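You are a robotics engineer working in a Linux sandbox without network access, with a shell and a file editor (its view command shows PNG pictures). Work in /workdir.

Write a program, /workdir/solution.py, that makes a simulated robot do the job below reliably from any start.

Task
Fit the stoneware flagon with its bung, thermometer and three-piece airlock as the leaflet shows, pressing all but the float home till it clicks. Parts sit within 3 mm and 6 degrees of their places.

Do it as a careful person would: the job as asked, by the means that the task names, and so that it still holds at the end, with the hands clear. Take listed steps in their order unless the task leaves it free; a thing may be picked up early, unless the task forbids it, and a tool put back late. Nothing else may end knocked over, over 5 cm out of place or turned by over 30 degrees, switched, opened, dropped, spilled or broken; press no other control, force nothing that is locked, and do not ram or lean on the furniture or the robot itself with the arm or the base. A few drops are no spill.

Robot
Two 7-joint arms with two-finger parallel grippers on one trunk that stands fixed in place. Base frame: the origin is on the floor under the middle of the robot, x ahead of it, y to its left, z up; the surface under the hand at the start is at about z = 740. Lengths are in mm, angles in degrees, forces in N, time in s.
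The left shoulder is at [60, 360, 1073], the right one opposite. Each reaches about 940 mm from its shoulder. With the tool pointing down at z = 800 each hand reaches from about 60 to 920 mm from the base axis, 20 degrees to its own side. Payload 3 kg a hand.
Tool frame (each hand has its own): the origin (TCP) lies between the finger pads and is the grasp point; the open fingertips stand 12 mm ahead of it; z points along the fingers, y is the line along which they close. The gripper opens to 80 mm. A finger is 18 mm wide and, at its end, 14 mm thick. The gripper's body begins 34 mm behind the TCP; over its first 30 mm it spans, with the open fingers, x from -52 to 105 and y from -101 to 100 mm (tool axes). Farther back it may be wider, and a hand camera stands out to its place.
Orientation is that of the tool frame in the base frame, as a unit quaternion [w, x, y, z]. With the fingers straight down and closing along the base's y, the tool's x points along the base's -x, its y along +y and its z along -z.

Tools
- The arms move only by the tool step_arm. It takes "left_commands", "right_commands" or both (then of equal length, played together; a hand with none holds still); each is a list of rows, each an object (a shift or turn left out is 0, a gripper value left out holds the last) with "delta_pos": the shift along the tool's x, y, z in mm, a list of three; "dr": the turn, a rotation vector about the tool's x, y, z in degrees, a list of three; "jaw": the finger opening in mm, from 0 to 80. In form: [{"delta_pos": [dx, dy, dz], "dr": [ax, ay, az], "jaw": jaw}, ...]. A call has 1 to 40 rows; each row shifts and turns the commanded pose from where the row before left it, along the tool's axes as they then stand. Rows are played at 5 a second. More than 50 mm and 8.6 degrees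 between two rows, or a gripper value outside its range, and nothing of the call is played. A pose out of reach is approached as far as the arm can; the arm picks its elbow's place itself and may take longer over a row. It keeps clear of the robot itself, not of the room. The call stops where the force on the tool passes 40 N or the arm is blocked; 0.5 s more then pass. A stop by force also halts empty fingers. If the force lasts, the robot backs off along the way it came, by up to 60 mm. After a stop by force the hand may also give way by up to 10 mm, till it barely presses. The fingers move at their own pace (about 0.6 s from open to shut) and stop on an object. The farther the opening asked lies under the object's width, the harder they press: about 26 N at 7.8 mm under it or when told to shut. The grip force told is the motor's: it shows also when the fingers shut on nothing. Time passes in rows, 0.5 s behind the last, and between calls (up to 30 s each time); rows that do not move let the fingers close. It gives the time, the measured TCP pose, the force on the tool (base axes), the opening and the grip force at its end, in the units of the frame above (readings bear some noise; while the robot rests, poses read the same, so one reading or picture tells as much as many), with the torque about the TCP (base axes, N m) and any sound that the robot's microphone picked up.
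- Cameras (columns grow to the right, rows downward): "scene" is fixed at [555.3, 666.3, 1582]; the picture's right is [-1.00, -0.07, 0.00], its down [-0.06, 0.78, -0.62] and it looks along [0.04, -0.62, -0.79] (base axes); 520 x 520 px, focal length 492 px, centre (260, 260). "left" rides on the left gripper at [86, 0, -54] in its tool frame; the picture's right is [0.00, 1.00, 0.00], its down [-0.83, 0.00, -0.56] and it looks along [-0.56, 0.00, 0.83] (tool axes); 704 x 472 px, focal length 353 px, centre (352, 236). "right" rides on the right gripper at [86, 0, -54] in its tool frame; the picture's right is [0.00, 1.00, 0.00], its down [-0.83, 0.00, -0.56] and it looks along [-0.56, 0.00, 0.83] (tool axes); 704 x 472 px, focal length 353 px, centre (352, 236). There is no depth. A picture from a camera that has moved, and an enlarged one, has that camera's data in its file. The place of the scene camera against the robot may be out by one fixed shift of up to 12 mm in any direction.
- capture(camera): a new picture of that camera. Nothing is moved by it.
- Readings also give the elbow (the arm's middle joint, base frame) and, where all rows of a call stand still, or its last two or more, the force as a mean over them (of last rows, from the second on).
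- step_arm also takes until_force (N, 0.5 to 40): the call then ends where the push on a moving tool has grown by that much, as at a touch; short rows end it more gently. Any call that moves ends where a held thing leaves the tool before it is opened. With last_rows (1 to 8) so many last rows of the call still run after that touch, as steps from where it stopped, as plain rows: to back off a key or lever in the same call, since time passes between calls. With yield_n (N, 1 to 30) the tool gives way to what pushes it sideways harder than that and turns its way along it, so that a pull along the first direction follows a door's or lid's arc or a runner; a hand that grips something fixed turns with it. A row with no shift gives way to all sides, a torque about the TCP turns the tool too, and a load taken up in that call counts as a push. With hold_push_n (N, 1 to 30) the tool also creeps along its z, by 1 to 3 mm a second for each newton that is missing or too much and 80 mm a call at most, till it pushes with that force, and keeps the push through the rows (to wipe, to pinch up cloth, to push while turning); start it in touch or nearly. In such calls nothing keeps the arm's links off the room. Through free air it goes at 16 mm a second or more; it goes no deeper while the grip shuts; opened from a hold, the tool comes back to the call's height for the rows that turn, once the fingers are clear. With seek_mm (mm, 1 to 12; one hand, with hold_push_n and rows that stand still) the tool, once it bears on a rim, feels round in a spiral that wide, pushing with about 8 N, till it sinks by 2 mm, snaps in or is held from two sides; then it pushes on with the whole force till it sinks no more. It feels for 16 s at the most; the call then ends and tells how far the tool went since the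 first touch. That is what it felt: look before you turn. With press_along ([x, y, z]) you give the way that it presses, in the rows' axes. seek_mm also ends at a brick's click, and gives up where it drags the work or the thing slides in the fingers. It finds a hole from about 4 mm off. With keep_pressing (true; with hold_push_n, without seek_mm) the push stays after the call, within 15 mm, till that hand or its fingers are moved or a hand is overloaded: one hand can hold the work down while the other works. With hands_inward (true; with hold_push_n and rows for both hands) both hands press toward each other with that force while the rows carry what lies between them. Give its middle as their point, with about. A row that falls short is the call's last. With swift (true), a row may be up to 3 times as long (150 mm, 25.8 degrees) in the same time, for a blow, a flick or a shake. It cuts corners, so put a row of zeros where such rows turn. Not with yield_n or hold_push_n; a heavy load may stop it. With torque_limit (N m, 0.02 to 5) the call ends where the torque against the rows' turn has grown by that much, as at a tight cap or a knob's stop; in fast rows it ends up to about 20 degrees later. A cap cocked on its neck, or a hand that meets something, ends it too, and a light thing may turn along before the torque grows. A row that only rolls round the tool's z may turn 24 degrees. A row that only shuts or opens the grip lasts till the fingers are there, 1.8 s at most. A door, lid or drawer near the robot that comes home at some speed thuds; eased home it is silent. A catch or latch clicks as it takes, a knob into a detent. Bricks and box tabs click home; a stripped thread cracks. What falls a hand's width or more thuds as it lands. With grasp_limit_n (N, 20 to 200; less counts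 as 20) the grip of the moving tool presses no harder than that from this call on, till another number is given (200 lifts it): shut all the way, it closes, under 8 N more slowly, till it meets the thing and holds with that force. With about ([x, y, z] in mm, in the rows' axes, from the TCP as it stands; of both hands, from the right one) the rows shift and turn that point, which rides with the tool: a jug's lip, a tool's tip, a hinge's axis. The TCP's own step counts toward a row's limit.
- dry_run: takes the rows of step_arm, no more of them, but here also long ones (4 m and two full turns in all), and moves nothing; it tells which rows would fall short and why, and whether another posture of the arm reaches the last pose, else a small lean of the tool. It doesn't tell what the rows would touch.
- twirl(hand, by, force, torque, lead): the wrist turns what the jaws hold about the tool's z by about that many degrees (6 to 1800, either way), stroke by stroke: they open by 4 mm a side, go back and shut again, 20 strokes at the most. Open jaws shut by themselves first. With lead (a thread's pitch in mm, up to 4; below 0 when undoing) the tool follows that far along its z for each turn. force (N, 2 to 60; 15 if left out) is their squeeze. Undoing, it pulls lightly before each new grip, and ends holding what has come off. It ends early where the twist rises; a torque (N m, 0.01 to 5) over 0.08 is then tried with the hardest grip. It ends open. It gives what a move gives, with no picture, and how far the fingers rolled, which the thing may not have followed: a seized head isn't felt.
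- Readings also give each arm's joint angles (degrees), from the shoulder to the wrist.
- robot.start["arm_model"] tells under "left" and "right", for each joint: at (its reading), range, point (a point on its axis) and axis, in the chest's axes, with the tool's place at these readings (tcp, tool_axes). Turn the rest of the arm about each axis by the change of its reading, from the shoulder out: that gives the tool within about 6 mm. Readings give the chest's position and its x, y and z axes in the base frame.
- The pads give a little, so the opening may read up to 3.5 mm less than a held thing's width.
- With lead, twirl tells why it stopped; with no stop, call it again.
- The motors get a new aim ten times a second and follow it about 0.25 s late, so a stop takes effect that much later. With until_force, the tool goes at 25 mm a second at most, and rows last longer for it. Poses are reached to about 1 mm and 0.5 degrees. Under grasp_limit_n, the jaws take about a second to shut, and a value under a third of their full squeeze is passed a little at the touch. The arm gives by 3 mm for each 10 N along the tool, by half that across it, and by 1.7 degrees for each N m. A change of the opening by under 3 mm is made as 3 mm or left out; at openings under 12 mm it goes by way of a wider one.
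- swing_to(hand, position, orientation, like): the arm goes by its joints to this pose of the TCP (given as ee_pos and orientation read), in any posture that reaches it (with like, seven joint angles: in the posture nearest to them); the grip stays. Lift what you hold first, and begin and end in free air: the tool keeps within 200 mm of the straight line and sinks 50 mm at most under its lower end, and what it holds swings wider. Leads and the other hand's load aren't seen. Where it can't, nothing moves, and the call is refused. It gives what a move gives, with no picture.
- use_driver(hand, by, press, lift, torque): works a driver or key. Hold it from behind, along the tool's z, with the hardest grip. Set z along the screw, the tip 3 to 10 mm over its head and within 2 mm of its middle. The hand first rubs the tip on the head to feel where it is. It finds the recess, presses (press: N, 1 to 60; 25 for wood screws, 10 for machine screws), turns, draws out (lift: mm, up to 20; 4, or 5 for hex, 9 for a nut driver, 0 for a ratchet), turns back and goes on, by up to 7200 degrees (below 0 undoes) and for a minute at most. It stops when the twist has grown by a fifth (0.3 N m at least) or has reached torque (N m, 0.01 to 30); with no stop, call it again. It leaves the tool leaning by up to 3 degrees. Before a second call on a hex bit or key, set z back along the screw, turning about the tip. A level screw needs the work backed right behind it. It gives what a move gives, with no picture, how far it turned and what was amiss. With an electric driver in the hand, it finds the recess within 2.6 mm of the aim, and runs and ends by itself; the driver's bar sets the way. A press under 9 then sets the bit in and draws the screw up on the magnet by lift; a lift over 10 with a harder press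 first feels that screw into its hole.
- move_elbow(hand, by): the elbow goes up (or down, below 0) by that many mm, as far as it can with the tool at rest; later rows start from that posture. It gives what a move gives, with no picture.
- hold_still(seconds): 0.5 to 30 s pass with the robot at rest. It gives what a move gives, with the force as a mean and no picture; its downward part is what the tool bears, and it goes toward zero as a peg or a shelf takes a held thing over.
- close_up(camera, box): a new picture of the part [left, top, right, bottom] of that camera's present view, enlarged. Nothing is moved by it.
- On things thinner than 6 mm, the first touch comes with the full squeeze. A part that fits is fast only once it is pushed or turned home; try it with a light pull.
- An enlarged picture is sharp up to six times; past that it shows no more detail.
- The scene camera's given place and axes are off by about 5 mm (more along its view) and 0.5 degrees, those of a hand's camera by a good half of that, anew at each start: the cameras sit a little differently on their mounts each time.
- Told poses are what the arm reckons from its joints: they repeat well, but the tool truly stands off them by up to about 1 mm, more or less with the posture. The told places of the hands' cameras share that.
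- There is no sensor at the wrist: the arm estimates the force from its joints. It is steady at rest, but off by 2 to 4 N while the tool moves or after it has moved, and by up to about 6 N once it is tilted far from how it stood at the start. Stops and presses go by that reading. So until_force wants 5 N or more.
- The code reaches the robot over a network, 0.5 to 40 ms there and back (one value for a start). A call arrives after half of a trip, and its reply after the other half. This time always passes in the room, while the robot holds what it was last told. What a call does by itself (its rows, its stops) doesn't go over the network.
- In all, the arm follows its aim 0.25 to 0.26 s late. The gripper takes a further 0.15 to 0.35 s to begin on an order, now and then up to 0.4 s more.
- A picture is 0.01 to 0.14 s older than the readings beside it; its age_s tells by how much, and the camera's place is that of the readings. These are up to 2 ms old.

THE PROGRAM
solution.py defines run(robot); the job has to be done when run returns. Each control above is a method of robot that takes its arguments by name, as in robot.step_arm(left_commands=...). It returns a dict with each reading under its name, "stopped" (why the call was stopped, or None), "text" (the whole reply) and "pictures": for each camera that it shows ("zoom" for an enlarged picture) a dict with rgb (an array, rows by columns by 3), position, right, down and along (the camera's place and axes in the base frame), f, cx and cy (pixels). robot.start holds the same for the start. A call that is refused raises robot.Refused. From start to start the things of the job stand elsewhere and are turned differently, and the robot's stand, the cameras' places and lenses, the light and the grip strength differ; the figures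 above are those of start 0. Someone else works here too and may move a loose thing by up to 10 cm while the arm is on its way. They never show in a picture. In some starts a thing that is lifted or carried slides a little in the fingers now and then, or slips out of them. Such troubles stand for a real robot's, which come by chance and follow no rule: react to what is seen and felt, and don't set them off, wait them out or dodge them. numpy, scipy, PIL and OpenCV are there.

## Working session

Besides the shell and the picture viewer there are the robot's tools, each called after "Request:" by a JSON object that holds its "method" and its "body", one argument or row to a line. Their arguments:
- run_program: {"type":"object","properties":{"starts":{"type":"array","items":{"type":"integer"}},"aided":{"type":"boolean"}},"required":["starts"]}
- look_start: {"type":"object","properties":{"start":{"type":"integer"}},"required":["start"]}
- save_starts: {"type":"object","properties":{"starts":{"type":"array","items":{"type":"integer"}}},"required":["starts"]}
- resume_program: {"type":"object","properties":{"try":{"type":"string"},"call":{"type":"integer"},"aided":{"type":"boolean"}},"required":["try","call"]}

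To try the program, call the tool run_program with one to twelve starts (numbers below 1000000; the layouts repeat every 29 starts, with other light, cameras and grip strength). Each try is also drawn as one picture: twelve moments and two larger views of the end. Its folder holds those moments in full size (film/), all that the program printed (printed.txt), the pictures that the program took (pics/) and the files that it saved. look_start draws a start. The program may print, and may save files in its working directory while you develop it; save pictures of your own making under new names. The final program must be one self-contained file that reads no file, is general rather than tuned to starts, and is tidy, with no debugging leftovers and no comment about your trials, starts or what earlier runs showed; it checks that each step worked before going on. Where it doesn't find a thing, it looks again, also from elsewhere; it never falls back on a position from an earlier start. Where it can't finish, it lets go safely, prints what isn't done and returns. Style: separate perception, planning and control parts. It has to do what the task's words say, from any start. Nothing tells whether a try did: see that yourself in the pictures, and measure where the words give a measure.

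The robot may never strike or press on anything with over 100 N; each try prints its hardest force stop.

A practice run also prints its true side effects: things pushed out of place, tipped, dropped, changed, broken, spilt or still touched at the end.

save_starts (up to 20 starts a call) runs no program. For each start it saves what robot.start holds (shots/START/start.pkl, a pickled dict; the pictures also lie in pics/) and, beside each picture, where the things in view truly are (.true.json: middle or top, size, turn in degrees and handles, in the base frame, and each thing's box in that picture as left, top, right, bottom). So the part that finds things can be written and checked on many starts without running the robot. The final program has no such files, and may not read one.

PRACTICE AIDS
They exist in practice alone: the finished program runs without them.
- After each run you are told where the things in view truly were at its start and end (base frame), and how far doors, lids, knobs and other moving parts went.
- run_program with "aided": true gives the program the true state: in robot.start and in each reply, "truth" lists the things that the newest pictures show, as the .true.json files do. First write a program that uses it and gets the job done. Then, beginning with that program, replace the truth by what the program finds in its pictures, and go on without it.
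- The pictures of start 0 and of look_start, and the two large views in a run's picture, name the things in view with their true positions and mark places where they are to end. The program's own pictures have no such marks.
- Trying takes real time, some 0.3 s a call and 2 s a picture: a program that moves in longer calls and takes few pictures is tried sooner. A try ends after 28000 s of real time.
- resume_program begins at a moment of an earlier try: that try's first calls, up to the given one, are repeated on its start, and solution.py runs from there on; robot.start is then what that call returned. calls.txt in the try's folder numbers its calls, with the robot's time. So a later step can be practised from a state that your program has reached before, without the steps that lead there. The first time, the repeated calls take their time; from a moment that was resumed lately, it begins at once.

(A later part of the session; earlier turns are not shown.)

```bash
cd /workdir && cat src/30_vision.py src/40_scene.py
```

```text
# ======================================================================================
# Perception
# ======================================================================================

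TABLE_RGB = np.array([62, 92, 82], np.float32)
COLOUR_SLACK = np.array([0.3, 0.07, 0.07], np.float32)

# A fitted pose, the share of its edge points that were found where they belong, and how many it has in view.
Fit = namedtuple("Fit", "pose share count")


def support(fit):
    return fit.count * (fit.share - 0.3)


def colour_features(rgb):
    logs = np.log(rgb + 6)
    return np.stack([logs[..., 1], logs[..., 0] - logs[..., 1], logs[..., 2] - logs[..., 1]], axis=-1)


def likeness(features, ranges):
    """1 within a colour's ranges, falling to 0 outside them."""
    beyond = np.maximum(ranges[..., 0] - features, features - ranges[..., 1])
    return np.exp(-((np.maximum(beyond, 0) / COLOUR_SLACK) ** 2).sum(-1))


def contrast(first, second):
    """How clearly two colours differ, from 0 to 1; a change of light counts less than one of hue."""
    gap = np.linalg.norm((first - second) * np.array([0.55, 1, 1], np.float32), axis=-1)
    return np.clip((gap - 0.03) / 0.15, 0, 1)


def table_gains(rgb):
    """Channel gains that bring the table, the commonest colour in view, to its reference."""
    pixels = cv2.resize(rgb, None, fx=0.125, fy=0.125, interpolation=cv2.INTER_AREA).reshape(-1, 3).astype(np.float32)
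    green = pixels[pixels[:, 1] > 1.12 * pixels[:, 0]]
    return TABLE_RGB / np.median(green if len(green) > 50 else pixels, axis=0)


class View:
    """A picture, the pose of its camera, and what of the robot stands in its way."""

    def __init__(self, picture, pose, gains, screens=(), hand=None):
        self.rgb = picture["rgb"].astype(np.float32) * gains
        self.pose, self.eye, self.screens, self.hand = pose, pose[:3, 3], list(screens), hand
        self.focal = picture["f"]
        self.centre = np.array([picture["cx"], picture["cy"]]) - 0.5
        self.size = np.array(self.rgb.shape[1::-1])
        self._blurred = {}

    def project(self, points):
        local = into(self.pose, points)
        return self.centre + self.focal * local[..., :2] / np.maximum(local[..., 2:], 1.0)

    def unsquash(self, tool, opening, width):
        """From now on, take shapes as squashed from this width to the opening of the fingers."""
        squash = min(1.0, (opening + 1) / width)
        to_camera = inverse(self.pose) @ tool @ np.diag([1, squash, 1, 1]) @ inverse(tool)
        self.pose = make_pose(inverse(to_camera)[:3, 3], to_camera[:3, :3].T)
        self.eye, self.screens = self.pose[:3, 3], finger_solids(tool, opening / squash)

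    def pixels_per_mm(self, point):
        return self.focal / max(into(self.pose, point)[2], 1.0)

    def in_frame(self, pixels, border=2):
        return ((pixels > border) & (pixels < self.size - 1 - border)).all(-1)

    def on_level(self, pixels, height):
        """Where the rays through these pixels meet a level plane; NaN where they do not."""
        flat = (np.asarray(pixels, float) - self.centre) / self.focal
        rays = np.concatenate([flat, np.ones_like(flat[..., :1])], axis=-1) @ self.pose[:3, :3].T
        return self.eye + rays * (height - self.eye[2]) / np.where(rays[..., 2:] < -0.05, rays[..., 2:], np.nan)

    def blurred(self, sigma):
        sigma = 0.7 * 1.5 ** round(np.log(max(sigma, 0.7) / 0.7) / np.log(1.5))
        if sigma not in self._blurred:
            self._blurred[sigma] = cv2.GaussianBlur(self.rgb, (0, 0), sigma)
        return self._blurred[sigma]

    def colours_at(self, pixels, sigma):
        flat = pixels.reshape(-1, 2).astype(np.float32)
        padded = np.zeros((-(-len(flat) // 1024) * 1024, 2), np.float32)
        padded[:len(flat)] = flat
        found = cv2.remap(self.blurred(sigma), padded.reshape(-1, 1024, 2), None, cv2.INTER_LINEAR,
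                          borderMode=cv2.BORDER_REPLICATE)
        return found.reshape(-1, 3)[:len(flat)].reshape(*pixels.shape[:-1], 3)

    def colour_map(self, colour):
        return likeness(colour_features(self.blurred(1.0)), COLOUR_RANGES[COLOUR_NAMES.index(colour)])


def hidden(eye, points, solids, margin=0.5):
    """Which of the points lie behind one of the solids, given as (shape, pose), from the eye."""
    blocked = np.zeros(len(points), bool)
    length = np.linalg.norm(eye - points, axis=1, keepdims=True)
    ways = (eye - points) / length
    for shape, pose in solids:
        size = shape.size + margin
        middle = carry(pose, shape.centre) - points
        nearest = (middle * ways).sum(1, keepdims=True)
        near = ~blocked & ((middle ** 2).sum(1) - nearest[:, 0] ** 2 < size ** 2)
        if near.any():
            steps = np.clip(nearest[near] + size * np.linspace(-1, 1, 41), 1.5 + 2 * abs(margin), length[near])
            probes = points[near, None] + steps[..., None] * ways[near, None]
            blocked[near] = shape.blocks_view(into(pose, probes), margin).any(1)
    return blocked


def outline(view, shape, pose, spacing):
    """The edges that a single solid does not hide itself, in the base frame."""
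    eye = into(pose, view.eye)
    edges = shape.edges(eye, spacing)
    return placed(picked(edges, ~hidden(eye, edges.points, [(shape, np.eye(4))], margin=-0.25)), pose)


def seen_edges(view, shape, pose, spacing, others=(), with_openings=True):
    """The shape's edges that the view should show, in the base frame."""
    members, runs = shape.members(pose), []
    for member, where in members:
        openings = member.openings(into(where, view.eye), spacing) if with_openings else []
        edges = joined([outline(view, member, where, spacing)] + [placed(rim, where) for _, rim in openings])
        screens = list(others) + [solid for solid in members if solid[0] is not member]
        runs.append(picked(edges, ~hidden(view.eye, edges.points, screens)))
    return joined(runs)


def share_in_view(view, shape, pose, others):
    """How much of a solid's outline lies in the picture and clear of the other solids."""
    points = carry(pose, shape.edges(into(pose, view.eye), shape.size / 8).points)
    shown = view.in_frame(view.project(points)) & ~hidden(view.eye, points, others + view.screens)
    return float(shown.mean()) if len(points) > 5 else 0.0


def picture_normals(view, edges):
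    """The edges' pixels, and unit vectors across them that point outward."""
    pixels = view.project(edges.points)
    along = view.project(edges.points + 0.01 * edges.tangents) - pixels
    normals = unit(np.stack([along[:, 1], -along[:, 0]], axis=1))
    outward = view.project(edges.points + 0.01 * edges.outward) - pixels
    return pixels, normals * np.where((normals * outward).sum(1, keepdims=True) < 0, -1, 1)


def edge_evidence(inner, outer, colours):
    """How much two colours look like the inside and the outside of an edge."""
    ranges = COLOUR_RANGES[colours]
    own = likeness(inner, ranges)
    return own * contrast(inner, outer) * (1 - 0.5 * likeness(outer, ranges))


def shifted_evidence(view, edges, shifts, grain):
    """For each shift and each edge point: the evidence for it, and whether it lies in the picture."""
    across = max(1.5, grain * view.pixels_per_mm(edges.points.mean(axis=0)))
    normals = picture_normals(view, edges)[1]
    pixels = view.project(edges.points + shifts[:, None])
    inner, outer = (colour_features(view.colours_at(pixels + side * across * normals, across / 2))
                    for side in (-1, 1))
    shown = view.in_frame(pixels)
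    return edge_evidence(inner, outer, edges.colours) * shown, shown


def match_scores(view, shape, pose, shifts, grain, others=(), with_openings=False):
    """How well the picture bears out the shape at the pose, moved by each of the shifts (0 to 1)."""
    edges = seen_edges(view, shape, pose, max(grain, shape.size / 8), with_openings=with_openings)
    edges = picked(edges, ~np.isin(edges.colours, [COLOUR_NAMES.index("ink"), COLOUR_NAMES.index("steel")]))
    if len(edges.points) < 6:
        return np.zeros(len(shifts))
    evidence, shown = shifted_evidence(view, edges, shifts, grain)
    free = ~hidden(view.eye, edges.points, others)
    return (evidence * free).sum(1) / np.maximum((shown & free).sum(1), 0.7 * len(edges.points))


def locate_edges(view, edges, reach):
    """Search the picture across each edge, up to reach pixels: offsets found and their evidence."""
    pixels, normals = picture_normals(view, edges)
    step = max(0.6, reach / 10)
    offsets = step * np.arange(-14, 15)
    sideways = normals[:, None, ::-1] * [1, -1] * 1.5 * step
    line = pixels[:, None] + offsets[:, None] * normals[:, None]
    rgb = np.mean([view.colours_at(line + k * sideways, step) for k in (-1, 0, 1)], axis=0)
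    features = colour_features(rgb)
    slope = np.linalg.norm(rgb[:, 2:] - rgb[:, :-2], axis=-1)
    before, here, after = slope[:, 2:-4], slope[:, 3:-3], slope[:, 4:-2]
    evidence = edge_evidence(features[:, :-8], features[:, 8:], edges.colours[:, None])
    evidence = evidence * ((here >= before) & (here > after)) * view.in_frame(line[:, 4:-4], 3 * step)
    merit = evidence * np.sqrt(here / (here.max(1, keepdims=True) + 1e-6)) * np.exp(-(offsets[4:-4] / reach) ** 2)
    best = (np.arange(len(pixels)), merit.argmax(1))
    curvature = np.minimum(before[best] - 2 * here[best] + after[best], -1e-6)
    found = offsets[4:-4][best[1]] + step * np.clip(0.5 * (before[best] - after[best]) / curvature, -0.5, 0.5)
    return pixels, normals, found, evidence[best]


def nudged(pose, pivot, change):
    """The pose shifted by change[:3] and turned about the pivot by the rotation vector change[3:]."""
    rotation = turn(change[3:], 1.0)
    return make_pose(pivot + rotation @ (pose[:3, 3] - pivot) + change[:3], rotation @ pose[:3, :3])


def fit_pose(views, edges_of, guess, pivot, doubt, reaches, axes=np.eye(3)):
    """Move a pose till its edges lie on those in the pictures.

    edges_of(view, pose) gives the edges; doubt is how far the guess may be out along and about
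    the axes; reaches are the search widths in mm, coarse to fine.
    """
    basis = np.kron(np.eye(2), axes)
    firmness = basis @ np.diag(1 / np.square(doubt)) @ basis.T
    pose, change, share = guess, np.zeros(6), 0.0
    for reach in reaches:
        slopes, gaps, weights, limits = [], [], [], []
        for view in views:
            edges = edges_of(view, pose)
            edges = picked(edges, view.in_frame(view.project(edges.points), 4))
            if len(edges.points) == 0:
                continue
            scale = view.pixels_per_mm(edges.points.mean(axis=0))
            pixels, normals, found, evidence = locate_edges(view, edges, max(3.0, reach * scale))
            moves = [np.broadcast_to(way, edges.points.shape) for way in np.eye(3)]
            moves += [np.radians(np.cross(way, edges.points - pivot - change[:3])) for way in np.eye(3)]
            slopes.append(np.stack([((view.project(edges.points + 0.01 * move) - pixels) * normals).sum(1)
                                    for move in moves], axis=1) / (0.01 * scale))
            gaps.append(found / scale)
            weights.append(evidence)
            limits.append(np.full(len(found), max(0.3, 1.2 / scale)))
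        if sum(map(len, gaps)) < 12:
            return Fit(pose, 0.0, 0)
        slopes, gaps, weights, limits = map(np.concatenate, (slopes, gaps, weights, limits))
        step = np.zeros(6)
        for width in np.geomspace(reach, max(reach / 5, 0.1), 5):
            trust = weights / (1 + ((gaps - slopes @ step) / width) ** 2) ** 2 / max(reach / 3, 0.3) ** 2
            step = np.linalg.solve(slopes.T @ (slopes * trust[:, None]) + firmness,
                                   slopes.T @ (trust * gaps) - firmness @ change)
        change += step
        pose = nudged(guess, pivot, change)
        share = float(np.mean((weights > 0.15) & (np.abs(gaps - slopes @ step) < limits)))
    return Fit(pose, share, len(gaps))


def best_spin(view, shape, pose, spacing):
    """The pose turned about its z so that the holes and the parts that stand off the axis match best."""
    spins = np.linspace(0, shape.spin_period, 1 + round(shape.spin_period / 2.5))[:-1]
    poses = [pose @ make_pose(rotation=turn(Z, spin)) for spin in spins]
    marks, scores = [], np.zeros(len(poses))
    for member, where in shape.members(pose):
        marks.append((where[:3, 3], outline(view, member, where, spacing)))
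        marks += [(carry(where, centre), placed(rim, where))
                  for centre, rim in member.openings(into(where, view.eye), spacing)]
    for centre, edges in marks:
        if np.hypot(*into(pose, centre)[:2]) > 1 and len(edges.points):
            shifts = np.array([carry(spun, into(pose, centre)) for spun in poses]) - centre
            scores += shifted_evidence(view, edges, shifts, 0.8)[0].sum(1)
    as_before = np.minimum(spins, shape.spin_period - spins) < 8
    return poses[int(np.argmax(scores * (1 + 0.3 * as_before)))]


def fit_shape(view, shape, guess, doubt, others=(), reach=4.0, axes=np.eye(3)):
    """Fit a shape to one picture: coarsely first, then turned to its best spin and with all its detail."""
    others = list(others) + view.screens
    spacing = max(shape.size / 30, 2.5 / view.pixels_per_mm(carry(guess, shape.centre)))

    def fit(pose, reaches, with_openings):
        return fit_pose([view], lambda v, p: seen_edges(v, shape, p, spacing, others, with_openings), pose,
                        carry(pose, shape.centre), doubt, reaches, axes)

    pose = fit(guess, np.geomspace(reach, 1.0, 4), not shape.spin_period).pose
    if shape.spin_period:
        pose = best_spin(view, shape, pose, spacing)
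    return fit(pose, (1.5, 0.8, 0.5, 0.5), True)


def finger_solids(tool, opening):
    return [(piece, tool @ make_pose(rotation=turn(Z, side)) @ make_pose(Y * opening / 2))
            for piece in FINGER for side in (0, 180)]


def finger_edges(opening):
    """The sharp edges of the two pads as the hand's camera sees them, in the tool frame."""
    runs = []
    for side in (-1, 1):
        for start, end, outward, colour in (((8.75, 9.4, -4), (8.75, 9.4, 7), side * Y, "pad"),
                                            ((8.75, 14.25, -4), (8.75, 14.25, 7), side * Y, "white"),
                                            ((8.75, 2.5, 9.65), (8.75, 8, 9.65), Z, "pad"),
                                            ((-8.75, 3, -5.45), (-8.75, 7, -5.45), -X, "pad")):
            ends = (np.array([start, end]) + Y * opening / 2) * [1, side, 1]
            runs.append(straight_run(*ends, outward, colour, 0.35))
    return joined(runs)


def resting_pose(name, lean, yaw, floor=TABLE_Z):
    """A thing that bears on a level floor, with its mark above the origin."""
    rotation = turn(Z, yaw) @ turn(Y, lean)
    position = -rotation @ LOOKS[name].mark
    position[2] = floor - (SHAPES[name].hull() @ rotation[2]).min()
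    if name == "thermometer" and lean == 0:
        position[2] += 4        # it stands in a blind hole of the block
    return make_pose(position, rotation)


def lean_of(pose):
    return angle(pose[:3, 2], Z)


def body(name, pose):
    return carry(pose, SHAPES[name].hull())


def at_rest(name, pose):
    """Whether a thing lies or stands on the table by itself."""
    lean = min(LOOKS[name].rests, key=lambda lean: abs(lean - lean_of(pose)))
    return abs(lean - lean_of(pose)) < 7 and abs(body(name, pose)[:, 2].min() - TABLE_Z) < 7


def middle(name, pose):
    return carry(pose, SHAPES[name].centre)


class Scene:
    """What is known of the table top: the poses of the things, and the walls behind and beside it."""

    WAYS = np.array([heading(degrees) for degrees in range(-85, 275, 5)])
    WALLS = slice(0, 21)    # the ways in which a wall may stand at the table's edge

    def __init__(self):
        self.poses = {}     # of the things that no hand holds
        self.lost = {}      # where things that are being searched for were last seen
        self.grips = {}     # hand: (part, its pose in the tool frame)
        self.fitted = []    # the parts that are home
        self.handled = set()    # the parts that have been gripped; they may since have fallen anywhere
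        self.hole_line = X  # from the fitted bung's big hole to its small one
        self.table_extents = np.full(len(self.WAYS), -np.inf)

    def solids(self, but=()):
        return [(SHAPES[name], pose) for name, pose in self.poses.items() if name not in but]

    def obstacles(self):
        return self.solids() + [(SHAPES[name], pose) for name, pose in self.lost.items()]

    def holder(self, name):
        return next((hand for hand, grip in self.grips.items() if grip[0] == name), None)

    def missing(self):
        return [name for name in LOOKS if name not in self.poses and name not in self.fitted and not self.holder(name)]

    def group(self, name):
        """The things that move with this one."""
        return [name] + (self.fitted if name == "flagon" else [])

    def assembly(self):
        return Stack([(SHAPES[name], inverse(self.poses["flagon"]) @ self.poses[name]) for name in self.fitted])

    def forget(self, name):
        self.lost.update({member: self.poses.pop(member) for member in self.group(name) if member in self.poses})

    def place(self, name, pose):
        if name == "flagon":
            pose = make_pose([*pose[:2, 3], TABLE_Z], axes_along(Z, self.hole_line))
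        for member in self.group(name):
            self.poses[member] = pose if member == name else self.seat(member)
            self.lost.pop(member, None)

    def turn_holes(self, hole_line):
        self.hole_line = hole_line
        self.place("flagon", self.poses["flagon"])

    def off_seat(self, name):
        """How far a part stands beside its seat and above it, and how far it leans."""
        pose = self.poses[name]
        offset = middle(name, pose) - middle(name, self.seat(name))
        return float(np.hypot(*offset[:2])), float(offset[2]), lean_of(pose)

    def seat(self, name):
        fitting = FITTINGS[name]
        return self.poses[fitting.host] @ make_pose(fitting.seat)

    def entrance(self, name):
        return carry(self.seat(name), Z * FITTINGS[name].depth)

    def top(self):
        """The height of the tallest thing but the leaflet."""
        return max([TABLE_Z + SHAPES["flagon"].length]
                   + [carry(pose, shape.hull())[:, 2].max() for shape, pose in self.obstacles()
                      if shape is not SHAPES["leaflet"]])

    def floor_under(self, point):
        """The height of the table, or of the block, under a hand's fingers at this point."""
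        top = TABLE_Z + SHAPES["block"].corners[:, 1].max()
        on_block = "block" in self.poses and point[2] > top and SHAPES["block"].distance(
            into(self.poses["block"], [*point[:2], top])) < 15
        return top if on_block else TABLE_Z

    def edge_gap(self, points, ways=slice(None)):
        """How far within the table's edges the points lie."""
        return (self.table_extents[ways] - points @ self.WAYS[ways].T).min(-1)

    def gap_to_things(self, points, but):
        """For each point, its distance from the nearest thing."""
        return np.min([shape.distance(into(pose, points)) for shape, pose in self.solids(but)]
                      + [np.full(len(points), np.inf)], axis=0)

    def widen_table(self, view):
        """The table reaches at least as far as the picture shows its top."""
        green = cv2.erode((view.colour_map("table") > 0.5).astype(np.uint8), np.ones((5, 5)))
        count, labels = cv2.connectedComponents(green)
        if count > 1:
            rows, columns = np.nonzero(labels == 1 + np.bincount(labels[labels > 0] - 1).argmax())
            points = view.on_level(np.stack([columns, rows], axis=1)[::7], TABLE_Z)
            self.table_extents = np.fmax(self.table_extents, np.fmax.reduce(points @ self.WAYS.T))

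    def marked_spots(self, view, name, height, propped):
        """Clusters of places at this height where the picture shows the thing's colour and nothing known."""
        looks = LOOKS[name]
        grid = np.stack(np.meshgrid(np.arange(150, 1200, looks.grain), np.arange(-850, 850, looks.grain),
                                    [height], indexing="ij"), axis=-1)[:, :, 0]
        pixels = view.project(grid)
        marked = view.in_frame(pixels)
        columns, rows = np.round(pixels[marked]).astype(int).T
        marked[marked] = cv2.dilate(view.colour_map(looks.colour), np.ones((3, 3)))[rows, columns] > 0.5
        marked[marked] = self.edge_gap(grid[marked]) > 0
        if propped:
            marked[marked] = self.gap_to_things(grid[marked], [name, "leaflet"]) < SHAPES[name].length + 10
        marked[marked] = ~hidden(view.eye, grid[marked], self.solids(but=self.group(name)) + view.screens, 2.0)
        count, labels = cv2.connectedComponents(cv2.dilate(marked.astype(np.uint8), np.ones((3, 3))))
        clusters = sorted((grid[marked & (labels == label)] for label in range(1, count)), key=len, reverse=True)
        return [cluster[::1 + len(cluster) // 700] for cluster in clusters[:4 if propped else 8]]

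    def stances(self, name, propped):
        """The leans and floor heights at which a thing is searched for: at rest, or borne by other things."""
        if not propped:
            return [(lean, TABLE_Z) for lean in LOOKS[name].rests]
        stances = list(itertools.product(range(0, 181, 15), (TABLE_Z, TABLE_Z + 30)))
        if FITTINGS[name].host in self.poses:
            stances += itertools.product((0, 15, 30, 45, 90, 180), [self.entrance(name)[2] - 8])
        return stances

    def candidates(self, view, name, propped):
        """Poses at which the picture may show the thing, best first, each with its score."""
        shape, looks, found = SHAPES[name], LOOKS[name], []
        others = self.solids(but=[name]) + view.screens
        for lean, floor in self.stances(name, propped):
            yaws = [0] if isinstance(shape, Lathe) and lean % 180 == 0 else range(0, 360, 12 if propped else 8)
            poses = [resting_pose(name, lean, yaw, floor) for yaw in yaws]
            for spots in self.marked_spots(view, name, carry(poses[0], looks.mark)[2], propped):
                centre = spots.mean(axis=0)
                tried = [shifted(pose, centre * [1, 1, 0]) for pose in poses]
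                scores = np.array([match_scores(view, shape, pose, spots - centre, looks.grain, others)
                                   for pose in tried])
                k, spot = np.unravel_index(scores.argmax(), scores.shape)
                found.append((scores[k, spot], shifted(tried[k], spots[spot] - centre)))
        return sorted(found, key=lambda pair: -pair[0])

    def is_plausible(self, view, name, pose):
        """Whether enough of a part shows to trust its fit, and it neither hovers nor lies within another thing."""
        if name not in PARTS:
            return True
        points = body(name, pose)
        gap = self.gap_to_things(np.vstack([points, (points + points.mean(axis=0)) / 2]), [name]).min()
        borne = at_rest(name, pose) or (gap < 15 and points[:, 2].min() > TABLE_Z - 10)
        return borne and share_in_view(view, SHAPES[name], pose, self.solids(but=[name])) > 0.55

    def is_gone(self, view, name):
        """Whether the picture shows the thing's place well, but not the thing."""
        shape, pose, others = SHAPES[name], self.poses[name], self.solids(but=[name])
        if share_in_view(view, shape, pose, others) < 0.5:
            return False
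        shifts = LOOKS[name].grain * np.array([0 * X, X, -X, Y, -Y])
        return match_scores(view, shape, pose, shifts, LOOKS[name].grain, others + view.screens).max() < 0.15


def fit_loose(view, name, guess, others, propped=False):
    """Fit a thing that no hand holds: at a known height if it rests on the table, else free to all sides."""
    lean = 3.0 if name == "thermometer" or abs(guess[2, 2]) < 0.9 else 0.05
    doubt = (15,) * 6 if propped else (8, 8, 0.05 + lean / 3, lean, lean, 10)
    guesses = [guess]
    if name == "float":     # its ends look alike, so it is also tried end for end
        guesses.append(guess @ make_pose(Z * SHAPES[name].length, turn(X, 180)))
    return max((fit_shape(view, SHAPES[name], pose, doubt, others, reach=(2 if propped else 1.5) * LOOKS[name].grain)
                for pose in guesses), key=support)


def fit_held(view, name, tool, expected, others):
    """Fit a part between the pads, where it may have slid and swung about the line of the grip."""
    shape, closing, pad = SHAPES[name], tool[:3, 1], carry(tool, Z * PAD_Z)
    slides = np.arange(-24, 25, 2.0)
    shifts = np.array([[x, 0, z] for x in slides for z in slides]) @ tool[:3, :3].T
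    guesses = []
    for swing in range(-84, 85, 6):
        pose = nudged(expected, pad, np.append(np.zeros(3), swing * closing))
        scores = match_scores(view, shape, pose, shifts, 1.5, others + view.screens, not shape.spin_period)
        guesses.append((scores.max(), shifted(pose, shifts[scores.argmax()])))
    guesses.sort(key=lambda pair: -pair[0])
    fits = [fit_shape(view, shape, pose, (0.5, 4, 4, 8, 1.5, 8), others, 3.0, axes_along(pose[:3, 2], closing))
            for pose in [expected] + [pose for _, pose in guesses[:6]]]
    best = max(fits, key=support)
    return best if support(best) > support(fits[0]) + 0.05 * best.count else fits[0]
```

```bash
cd /workdir && cat src/45_eyes.py src/60_control.py
```

```text
def camera_pose(picture):
    return make_pose(picture["position"], np.transpose([picture["right"], picture["down"], picture["along"]]))


class Eyes:
    """Takes pictures with the hand cameras and keeps the scene up to date from them."""

    def __init__(self, link, scene):
        self.link, self.scene = link, scene
        pictures = link.reading["pictures"]
        self.mounts = {hand: inverse(link.tool(hand)) @ camera_pose(pictures[hand]) for hand in HANDS}
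        self.lenses = {hand: pictures[hand] for hand in HANDS}
        self.gains = {hand: table_gains(pictures[hand]["rgb"]) for hand in HANDS}
        self.corrections = {hand: np.eye(4) for hand in HANDS}
        for hand in HANDS:
            scene.widen_table(self._view(hand, pictures[hand]))

    def _view(self, hand, picture, pose=None):
        tool = self.link.tool(hand)
        screens = finger_solids(tool, self.link.opening(hand))
        if hand in self.scene.grips:
            name, hold = self.scene.grips[hand]
            screens.append((SHAPES[name], tool @ hold))
        pose = camera_pose(picture) if pose is None else pose
        return View(picture, pose @ self.corrections[hand], self.gains[hand], screens, hand)

    def wide(self, hand):
        view = self._view(hand, self.link.call("capture", camera=hand)["pictures"][hand])
        self.scene.widen_table(view)
        return view

    def zoom(self, hand, points, margin):
        """An enlarged picture of these points and so many mm around them."""
        whole = self._view(hand, self.lenses[hand], self.link.tool(hand) @ self.mounts[hand])
        pixels, border = whole.project(points), margin * whole.pixels_per_mm(points.mean(axis=0))
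        low, high = np.clip([pixels.min(axis=0) - border, pixels.max(axis=0) + border], 0, whole.size)
        half = whole.size * np.clip(((high - low) / whole.size).max(), 1 / 6, 1) / 2
        centre = np.clip((low + high) / 2, half, whole.size - half)
        box = np.concatenate([centre - half, centre + half]).tolist()
        return self._view(hand, self.link.call("close_up", camera=hand, box=box)["pictures"]["zoom"])

    def zoom_on(self, hand, name, pose, margin=10):
        return self.zoom(hand, body(name, pose), margin)

    def finger_views(self, hand):
        """A picture of each pad, with the opening at which it was taken."""
        opening = self.link.opening(hand)
        pads = np.split(carry(self.link.tool(hand), finger_edges(opening).points), 2)
        return {self.zoom(hand, pad, 8): opening for pad in pads}

    def calibrate(self, hand, finger_views):
        """Learn from the look of the fingers how the camera truly sits on the hand."""
        tool, camera = self.link.tool(hand), next(iter(finger_views)).pose
        seen, share, _ = fit_pose(finger_views, lambda view, pose: placed(finger_edges(finger_views[view]), pose),
                                  tool, camera[:3, 3], (3, 3, 3, 0.15, 0.15, 0.15), (7, 5, 3, 2, 1, 0.5, 0.3))
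        if share > 0.6:
            self.corrections[hand] = inverse(camera) @ tool @ inverse(seen) @ camera
        return share > 0.6

    def confirm(self, hand, name, leeway=0.0):
        """Measure a thing closely where it is believed to be; False if it isn't there."""
        guess, others = self.scene.poses[name], self.scene.solids(but=[name])
        if name == "flagon" and self.scene.fitted:
            return self.confirm_assembly(hand)
        fit = fit_loose(self.zoom_on(hand, name, guess), name, guess, others, not at_rest(name, guess))
        found = fit.share > LOOKS[name].good - leeway
        if found:
            self.scene.place(name, fit.pose)
        return found

    def confirm_assembly(self, hand):
        """Measure the flagon's place and turn by the parts that stand in it."""
        stack, guess = self.scene.assembly(), self.scene.poses["flagon"]
        points = carry(guess, stack.hull())
        view = self.zoom(hand, points[points[:, 2] > TABLE_Z + SHAPES["flagon"].length - 1], 8)
        fit = fit_shape(view, stack, guess, (8, 8, 0.05, 0.05, 0.05, 10), self.scene.solids(but=self.scene.fitted), 5.0)
        found = fit.share > 0.45 and fit.count > 60
        if found:
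            self.scene.hole_line = fit.pose[:3, 0]
            self.scene.place("flagon", fit.pose)
        return found

    def search(self, view, name, propped=False):
        """Look for a thing all over a picture just taken, and at the likely places more closely."""
        others = self.scene.solids(but=[name])
        guesses = [pose for score, pose in self.scene.candidates(view, name, propped)[:12] if score > 0.35]
        for _ in range(3):
            if not guesses:
                break
            close = self.zoom_on(view.hand, name, guesses[0], margin=25)
            here = [np.linalg.norm(view.project(middle(name, pose)) - view.project(middle(name, guesses[0])))
                    < (SHAPES[name].size + 15) * view.pixels_per_mm(middle(name, pose)) for pose in guesses]
            fits = [fit_loose(close, name, guess, others, propped) for guess in itertools.compress(guesses, here)]
            fits = [fit for fit in fits
                    if fit.share > LOOKS[name].good and self.scene.is_plausible(view, name, fit.pose)]
            if fits:
                self.scene.place(name, max(fits, key=lambda fit: fit.share).pose)
                return True
            guesses = [guess for guess, near in zip(guesses, here) if not near]
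        return False

    def find(self, view, name):
        """Look for a thing on the table, and for a part that may have fallen also in its seat and on other things."""
        if self.search(view, name):
            return True
        return name in self.scene.handled and (self.find_at_seat(view.hand, name) or self.search(view, name, True))

    def take_stock(self, hand):
        """Forget the things that are no longer where they were, and search for all that are missing."""
        view = self.wide(hand)
        for name in LOOKS:
            if name in self.scene.poses and name not in self.scene.fitted and self.scene.is_gone(view, name):
                self.scene.forget(name)
        for name in self.scene.missing():
            self.find(view, name)
        return view

    def track(self, hand, name):
        """Take stock, and measure one thing closely wherever in the view it now is; False if it isn't found."""
        view = self.take_stock(hand)
        if name not in self.scene.poses:
            return False
        if not self.confirm(hand, name):
            self.scene.forget(name)
            if not (self.find(view, name) and self.confirm(hand, name)):
                self.scene.forget(name)
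        return name in self.scene.poses

    def measure_hold(self, hand):
        """Measure how the part lies in the fingers; False if it can't be made out."""
        name, hold = self.scene.grips.pop(hand)
        tool = self.link.tool(hand)
        view = self.zoom_on(hand, name, tool @ hold, margin=16)
        if name == "bung":
            view.unsquash(tool, self.link.opening(hand), 2 * SHAPES[name].radius)
        fit = fit_held(view, name, tool, tool @ hold, self.scene.solids())
        self.scene.grips[hand] = name, inverse(tool) @ fit.pose if fit.share > 0.45 else hold
        return fit.share > 0.45

    def find_at_seat(self, hand, name):
        """Look for a part upright in its seat, home or not; False if it isn't there."""
        fitting = FITTINGS[name]
        if fitting.host not in self.scene.poses or (fitting.host in PARTS and fitting.host not in self.scene.fitted):
            return False
        seat, others = self.scene.seat(name), self.scene.solids(but=[name])
        view = self.zoom_on(hand, name, shifted(seat, Z * 4), margin=12)
        # A part without a catch falls all the way, and only its top shows then.
        heights, play, good = (np.arange(0, fitting.depth, 4.0), 1.5, 0.5) if fitting.clicks else ([0], 0.1, 0.38)
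        fits = [fit_shape(view, SHAPES[name], shifted(seat, Z * height), (1.5, 1.5, play, 2, 2, 10), others, 3.0)
                for height in heights]
        fit = max(fits, key=lambda fit: fit.share - 0.008 * abs(fit.pose[2, 3] - seat[2, 3]))
        found = fit.share > good and fit.count > 25
        if found:
            self.scene.place(name, fit.pose)
        return found
# ======================================================================================
# Control
# ======================================================================================

MAX_PUSH = 34.0
LEAD_IN = 3.0   # a tip that is this deep has found its hole
CATCH = 7.0     # the catch is met no earlier than this above the seat
TRIES = 16
UP = np.eye(5)[2]
OTHER = {"left": "right", "right": "left"}
PARKING = {hand: np.array([380, SIDE[hand] * 470, 1100, 0, 0], float) for hand in HANDS}
VIEWPOINTS = [(hand, np.array([x, SIDE[hand] * y, 1100, SIDE[hand] * yaw, tilt], float))
              for x, y, yaw, tilt in ((430, 220, 0, 0), (640, 330, -70, 10), (420, 200, 0, 35),
                                      (700, 100, -20, 10), (620, 420, 40, 15), (740, 250, -150, 15))
              for hand in HANDS]
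EASY_POSTURE = [-19, -40, 0, 150, 0, 70, -19]   # joint angles at the parking station
# Where the tip feels for a hole that it missed: along the camera's view, and across it.
FEELS = ((0, 0), (0, 0), (1.6, 0), (-1.6, 0), (0, 1.6), (0, -1.6), (3.2, 0), (-3.2, 0))


class Arms:
    """Moves the hands, and notices when a move is stopped or a part is lost."""

    def __init__(self, link, scene, planner):
        self.link, self.scene, self.planner = link, scene, planner

    def play(self, hand, rows, **limits):
        """Play rows; gives why they were stopped, if they were."""
        stopped = None
        while rows and not stopped:
            stopped = self.link.call("step_arm", **{f"{hand}_commands": rows[:40]}, **limits)["stopped"]
            rows = rows[40:]
        if hand in self.scene.grips:
            name = self.scene.grips[hand][0]
            if self.link.opening(hand) < 2.0:
                del self.scene.grips[hand]
                raise Setback(f"the {name} slipped out of the fingers")
        return stopped

    def set_jaws(self, hand, opening):
        self.play(hand, [{"jaw": float(np.clip(opening, 0, 80))}, {}, {}])

    def move(self, hand, goal, **limits):
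        """Go straight to a station, easing in and out; gives why the move was stopped, if it was."""
        start = self.planner.station(hand)
        way, swing = np.linalg.norm((goal - start)[:3]), np.linalg.norm((goal - start)[3:])
        if way < 2.5 and swing < 1:
            return None
        share = np.linspace(0, 1, 2 + int(max(way / (22 if hand in self.scene.grips else 30), swing / 5.2)))[1:]
        poses = [station_pose(start + (goal - start) * part) for part in share ** 2 * (3 - 2 * share)]
        return self.play(hand, rows_through(self.link.tool(hand), [station_pose(start)] + poses), **limits)

    def go(self, hand, goal):
        """Go to a station by a way that is clear of the things."""
        route = self.planner.route(hand, self.planner.station(hand), goal, self.scene.grips.get(hand))
        if route is None:
            raise Setback("there is no free way")
        for station in route:
            stopped = self.move(hand, station, **({"until_force": 12} if station is goal else {}))
            if stopped or np.abs(self.planner.station(hand) - station).max() > 10:
                raise Setback(f"the {hand} hand did not arrive ({stopped})")

    def shift(self, hand, shift, step=5.0, **limits):
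        """Move by a short way in the base frame, without turning."""
        count = 1 + int(np.linalg.norm(shift) / step)
        row = {"delta_pos": (np.asarray(shift) @ self.link.tool(hand)[:3, :3] / count).tolist()}
        return self.play(hand, [row] * count, **limits)

    def bring(self, hand, in_tool, point, **limits):
        """Shift a point of the tool frame to a point of the base frame."""
        return self.shift(hand, point - carry(self.link.tool(hand), in_tool), **limits)

    def set_upright(self, hand, hold, point):
        """Stand the held part upright, with its tip at the point."""
        tool = self.link.tool(hand)
        axis = (tool @ hold)[:3, 2]
        swing = unit(np.cross(axis, Z)) * angle(axis, Z)
        tip = carry(tool, hold[:3, 3])
        poses = [nudged(tool, tip, change) for change in
                 between(np.zeros(6), np.append(point - tip, swing), 2 + int(angle(axis, Z) / 3))]
        self.play(hand, rows_through(tool, poses))

    def feel_in(self, hand):
        """Bear down lightly and feel round till the held part sinks onto its seat."""
        self.play(hand, [{}] * 3, hold_push_n=8, seek_mm=4, press_along=(-self.link.tool(hand)[2, :3]).tolist())

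    def press(self, hand, most):
        """Push down in small steps, by so much at most, till it clicks or is hard; ease off and give the force."""
        start, pushed, hardest = self.link.tool(hand)[2, 3], 0.0, 0.0
        while not self.link.clicks and hardest < MAX_PUSH and start - self.link.tool(hand)[2, 3] < most and pushed < 45:
            self.shift(hand, -1.2 * Z)
            pushed, hardest = pushed + 1.2, max(hardest, self.link.force(hand)[2])
        self.shift(hand, Z * (pushed - (start - self.link.tool(hand)[2, 3]) + 1.5), step=3.0)
        return hardest

    def raise_elbow(self, hand):
        """Take the posture that the planner reckons with."""
        for _ in range(4):
            before = self.link.reading[f"{hand}_elbow"][2]
            if self.link.call("move_elbow", hand=hand, by=150)[f"{hand}_elbow"][2] < before + 6:
                break

    def park(self, hand):
        if np.abs(self.planner.station(hand) - PARKING[hand]).max() < 10:
            return
        try:
            self.go(hand, PARKING[hand])
        except Setback:
            if self.link.tool(hand)[2, 3] < self.scene.top() + 70:
                raise
            self.link.call("swing_to", hand=hand, position=PARKING[hand][:3].tolist(), orientation=[0, 0, 1, 0],
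                           like=EASY_POSTURE)
        if abs(self.link.joints(hand)[2]) > 18:
            self.raise_elbow(hand)


class Job:
    """The steps of the leaflet, each checked before the next."""

    def __init__(self, robot):
        self.link, self.scene = Link(robot), Scene()
        self.eyes, self.planner = Eyes(self.link, self.scene), Planner(self.link, self.scene)
        self.arms = Arms(self.link, self.scene, self.planner)
        self.calibrated = set()
        self.viewed = Counter()     # how often the present step has used each viewpoint

    # -- finding

    def calibrate(self, hand):
        views = {}
        for opening in (20, 80):
            self.arms.set_jaws(hand, opening)
            views.update(self.eyes.finger_views(hand))
        if self.eyes.calibrate(hand, views):
            self.calibrated.add(hand)

    def survey(self, names):
        """Look from one viewpoint after another, the fresh ones first, till these things are found."""
        for index in sorted(range(len(VIEWPOINTS)), key=self.viewed.__getitem__):
            if len(self.calibrated) == 2 and all(name in self.scene.poses for name in names):
                return
            hand, station = VIEWPOINTS[index]
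            self.viewed[index] += 1
            self.arms.park(OTHER[hand])
            if hand not in self.scene.grips and self.planner.in_reach(hand, [(station, None)]):
                self.arms.go(hand, station)
                if hand not in self.calibrated:
                    self.calibrate(hand)
                self.eyes.take_stock(hand)
        if not all(name in self.scene.poses for name in names):
            raise Setback("not found: " + ", ".join(name for name in names if name not in self.scene.poses))

    def visit(self, option):
        """Bring a hand to the station from which it looks at its work, with the other one out of the way."""
        self.arms.park(OTHER[option.hand])
        self.arms.go(option.hand, option.look)
        if abs(self.link.joints(option.hand)[0]) > 110:     # the shoulder has wound itself up
            self.arms.park(option.hand)
            self.arms.go(option.hand, option.look)
        self.arms.raise_elbow(option.hand)

    def track(self, hand, name):
        """Measure a thing closely from here; gives how far it is from where it was believed to be."""
        before = self.scene.poses[name]
        if not self.eyes.track(hand, name):
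            raise Setback(f"the {name} is not where it was")
        after = self.scene.poses[name]
        return np.linalg.norm(after[:3, 3] - before[:3, 3]) + angle(after[:3, 2], before[:3, 2])

    # -- picking up and putting down

    def sweep(self, name):
        """Push a part slowly over the table, to where there is room to take it."""
        option = self.planner.sweep(name)
        if option is None:
            self.scene.forget(name)
            raise Setback(f"the {name} is out of reach")
        self.planner.tried.append(option)
        self.visit(option)
        if self.track(option.hand, name) > 8:
            raise Setback(f"the {name} has moved")
        self.arms.set_jaws(option.hand, 0)
        self.arms.go(option.hand, option.station)
        self.arms.shift(option.hand, option.push[:3], step=2.0, until_force=8)
        self.scene.poses.pop(name)
        self.arms.shift(option.hand, 60 * Z, step=15.0)

    def pick_up(self, name, pick):
        hand = pick.hand
        self.planner.tried.append(pick)
        self.visit(pick)
        self.arms.set_jaws(hand, GRIP_WIDTHS[name] + 20)
        if self.track(hand, name) > 15:
            raise Setback(f"the {name} has moved")
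        station = self.planner.grasp(name, *pick.station[3:], pick.short)
        if self.planner.gaps(hand, [station], hand_balls([self.link.opening(hand)])).min() < 0:
            raise Setback(f"something is in the way of the {name}")
        self.arms.go(hand, station + 3 * UP)
        if not self.eyes.confirm(hand, name, leeway=0.15):
            self.scene.forget(name)
            raise Setback(f"the {name} is not between the fingers")
        station = self.planner.grasp(name, *station[3:], pick.short)
        if np.abs(station - self.planner.station(hand)).max() > 9:
            raise Setback(f"the fingers did not get round the {name}")
        self.arms.bring(hand, np.zeros(3), station[:3], until_force=8)
        self.scene.handled.add(name)
        self.arms.set_jaws(hand, 0)
        hold = inverse(self.link.tool(hand)) @ self.scene.poses.pop(name)
        if self.link.opening(hand) < 0.7 * GRIP_WIDTHS[name]:
            raise Setback(f"the fingers missed the {name}")
        self.scene.grips[hand] = name, centred(hold)
        self.link.clicks = 0
        self.arms.shift(hand, Z * (45 if name == "thermometer" else 30), step=12.0)
        self.check_hold(hand)

    def check_hold(self, hand):
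        if not self.eyes.measure_hold(hand):
            raise Setback(f"the {self.scene.grips[hand][0]} can't be made out in the fingers")
        return self.scene.grips[hand][1]

    def let_go(self, hand):
        name = self.scene.grips.pop(hand)[0]
        self.arms.set_jaws(hand, GRIP_WIDTHS[name] + 10)

    def set_down(self, hand):
        name, place = self.scene.grips[hand][0], self.planner.set_down_held(hand)
        if place is None:
            raise Setback(f"there is no room to put the {name} down")
        self.arms.park(OTHER[hand])
        self.arms.go(hand, place.station + 25 * UP)
        self.arms.bring(hand, np.zeros(3), place.station[:3] - 2 * Z, step=3.0, until_force=6)
        self.let_go(hand)
        self.arms.shift(hand, 120 * Z, step=15.0)
        self.arms.set_jaws(hand, 80)
        self.eyes.take_stock(hand)

    # -- fitting

    def sunk(self, hand):
        """How far the tip of the held part is below the entrance of its seat."""
        name, hold = self.scene.grips[hand]
        return self.scene.entrance(name)[2] - carry(self.link.tool(hand), hold[:3, 3])[2]

    def check_upright(self, hand):
        name, hold = self.scene.grips[hand]
        if angle((self.link.tool(hand) @ hold)[:3, 2], Z) > 15:
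            raise Setback(f"the {name} has swung in the fingers")

    def enter(self, hand, name, short):
        """Lead the held part into its seat till it is so far short of home or meets the catch."""
        depth = FITTINGS[name].depth - short
        for along, across in FEELS:
            tip = self.check_hold(hand)[:3, 3]
            self.check_upright(hand)
            closing = self.link.tool(hand)[:3, 1]
            entrance = self.scene.entrance(name) + along * np.cross(closing, Z) + across * closing
            self.arms.set_upright(hand, self.scene.grips[hand][1], entrance + 12 * Z)
            for height in (7, 2.5):
                self.arms.bring(hand, tip, entrance + height * Z)
            self.arms.bring(hand, tip, entrance - depth * Z, step=2.5, until_force=6)
            if self.sunk(hand) < LEAD_IN and FITTINGS[name].snug:
                self.arms.feel_in(hand)
            elif LEAD_IN < self.sunk(hand) < depth - CATCH:
                self.arms.bring(hand, tip, entrance - depth * Z, step=2.5, until_force=12)
            if self.sunk(hand) > max(LEAD_IN, depth - CATCH):
                if FITTINGS[name].clicks:
                    self.eyes.measure_hold(hand)
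                    self.check_upright(hand)
                if self.sunk(hand) > max(LEAD_IN, depth - CATCH) - 2:
                    return
            self.arms.shift(hand, Z * (self.sunk(hand) + 12))
        raise Setback(f"the {name} does not go in")

    def insert(self, hand):
        """Fit the part that the hand holds, and press it home as far as the grip allows."""
        name = self.scene.grips[hand][0]
        for _ in range(4):
            self.survey(["flagon"])
            place = self.planner.place_held(hand)
            if place is None:
                return self.set_down(hand)
            self.visit(place)
            moved, hold = self.track(hand, "flagon"), self.check_hold(hand)
            if moved < 8 and np.abs(hold - place.hold)[:3, 3].max() + abs(upright_tilt(hold) - place.station[4]) < 5:
                break
        self.planner.tried.append(place)
        self.arms.go(hand, station_at(self.scene.entrance(name) + 20 * Z, hold[:3, 3], place.station[3],
                                      upright_tilt(hold)))
        seen = -35 < place.station[4] < STEEP and self.eyes.confirm(hand, "flagon")
        if not seen and self.scene.is_gone(self.eyes.wide(hand), "flagon"):
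            self.scene.forget("flagon")
            raise Setback("the flagon has moved")
        self.enter(hand, name, place.short)
        if FITTINGS[name].clicks and place.short == 0:
            if self.arms.press(hand, FITTINGS[name].depth - self.sunk(hand) + 5) < 7 and not self.link.clicks:
                self.scene.forget("flagon")
                raise Setback(f"there is no seat under the {name}")
        self.let_go(hand)
        self.inspect(name, place)

    def tamp(self, name):
        """Press a part that stands in its seat home with the fingertips."""
        opening = 18 if name == "cup" else 0
        place = self.planner.tamp(name, opening)
        if place is None:
            raise Setback(f"the top of the {name} is out of reach")
        hand, tip, seat = place.hand, place.hold[:3, 3], self.scene.seat(name)[:3, 3]
        self.visit(place)
        if self.track(hand, "flagon") > 8:
            raise Setback("the flagon has moved")
        self.arms.set_jaws(hand, opening)
        self.arms.go(hand, station_at(seat + Z * (self.scene.off_seat(name)[1] + 12), tip, *place.station[3:]))
        self.arms.bring(hand, tip, seat, step=2.5, until_force=6)
        self.arms.press(hand, carry(self.link.tool(hand), tip)[2] - seat[2] + 4)
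        self.inspect(name, place)

    def inspect(self, name, place):
        """Step back from a part that has been fitted, and look at it."""
        self.scene.place(name, self.scene.seat(name))
        self.scene.forget(name)
        self.arms.shift(place.hand, 40 * Z, step=10.0)
        self.visit(place)
        self.arms.set_jaws(place.hand, 80)
        if not self.eyes.find_at_seat(place.hand, name):
            raise Setback(f"the {name} is not in its seat")
        self.accept(name)

    def accept(self, name):
        """A part counts as home if it has clicked and is seen to stand true."""
        beside, above, lean = self.scene.off_seat(name)
        if beside < 8 and abs(above) < 4 and lean < 6 and (self.link.clicks or not FITTINGS[name].clicks):
            self.scene.fitted.append(name)
            self.scene.turn_holes(self.scene.poses["bung"][:3, 0])
        return name in self.scene.fitted

    def attempt(self, name):
        """One try at a step of the leaflet, from whatever state the last one left."""
        if not self.scene.holder(name):
            self.survey(["flagon", name])
            if self.accept(name):
                return None
            self.rest_hands()
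            beside, above, lean = self.scene.off_seat(name)
            if FITTINGS[name].clicks and beside < 6 and above > -5 and lean < 12:
                return self.tamp(name)
            if name == "bung":
                self.scene.turn_holes(self.planner.hole_line_for_cup())
            pick = self.planner.pick(name)
            if pick is None:
                return self.sweep(name)
            self.pick_up(name, pick)
        return self.insert(self.scene.holder(name))

    def rest_hands(self):
        for hand in HANDS:
            self.arms.park(hand)
            if self.link.opening(hand) < 75:
                self.arms.set_jaws(hand, 80)

    def fit(self, name):
        self.planner.tried.clear()
        self.viewed.clear()
        self.link.clicks = 0
        for _ in range(TRIES):
            try:
                self.attempt(name)
            except Setback as setback:
                print(f"{name}: {setback}")
            if name in self.scene.fitted:
                return True
        return False

    def finish(self):
        """Put down whatever is held, and take both hands away."""
        for hand in HANDS:
            try:
                if hand in self.scene.grips:
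                    self.set_down(hand)
                self.arms.park(hand)
            except Setback as setback:
                print(setback)

    def run(self):
        for hand in HANDS:
            self.arms.move(hand, PARKING[hand])
        try:
            self.survey(list(LOOKS))
        except Setback as setback:
            print(setback)
        done = list(itertools.takewhile(self.fit, PARTS))
        self.finish()
        print("All parts are fitted." if len(done) == len(PARTS) else "Not fitted: " + ", ".join(PARTS[len(done):]))


def run(robot):
    Job(robot).run()
```

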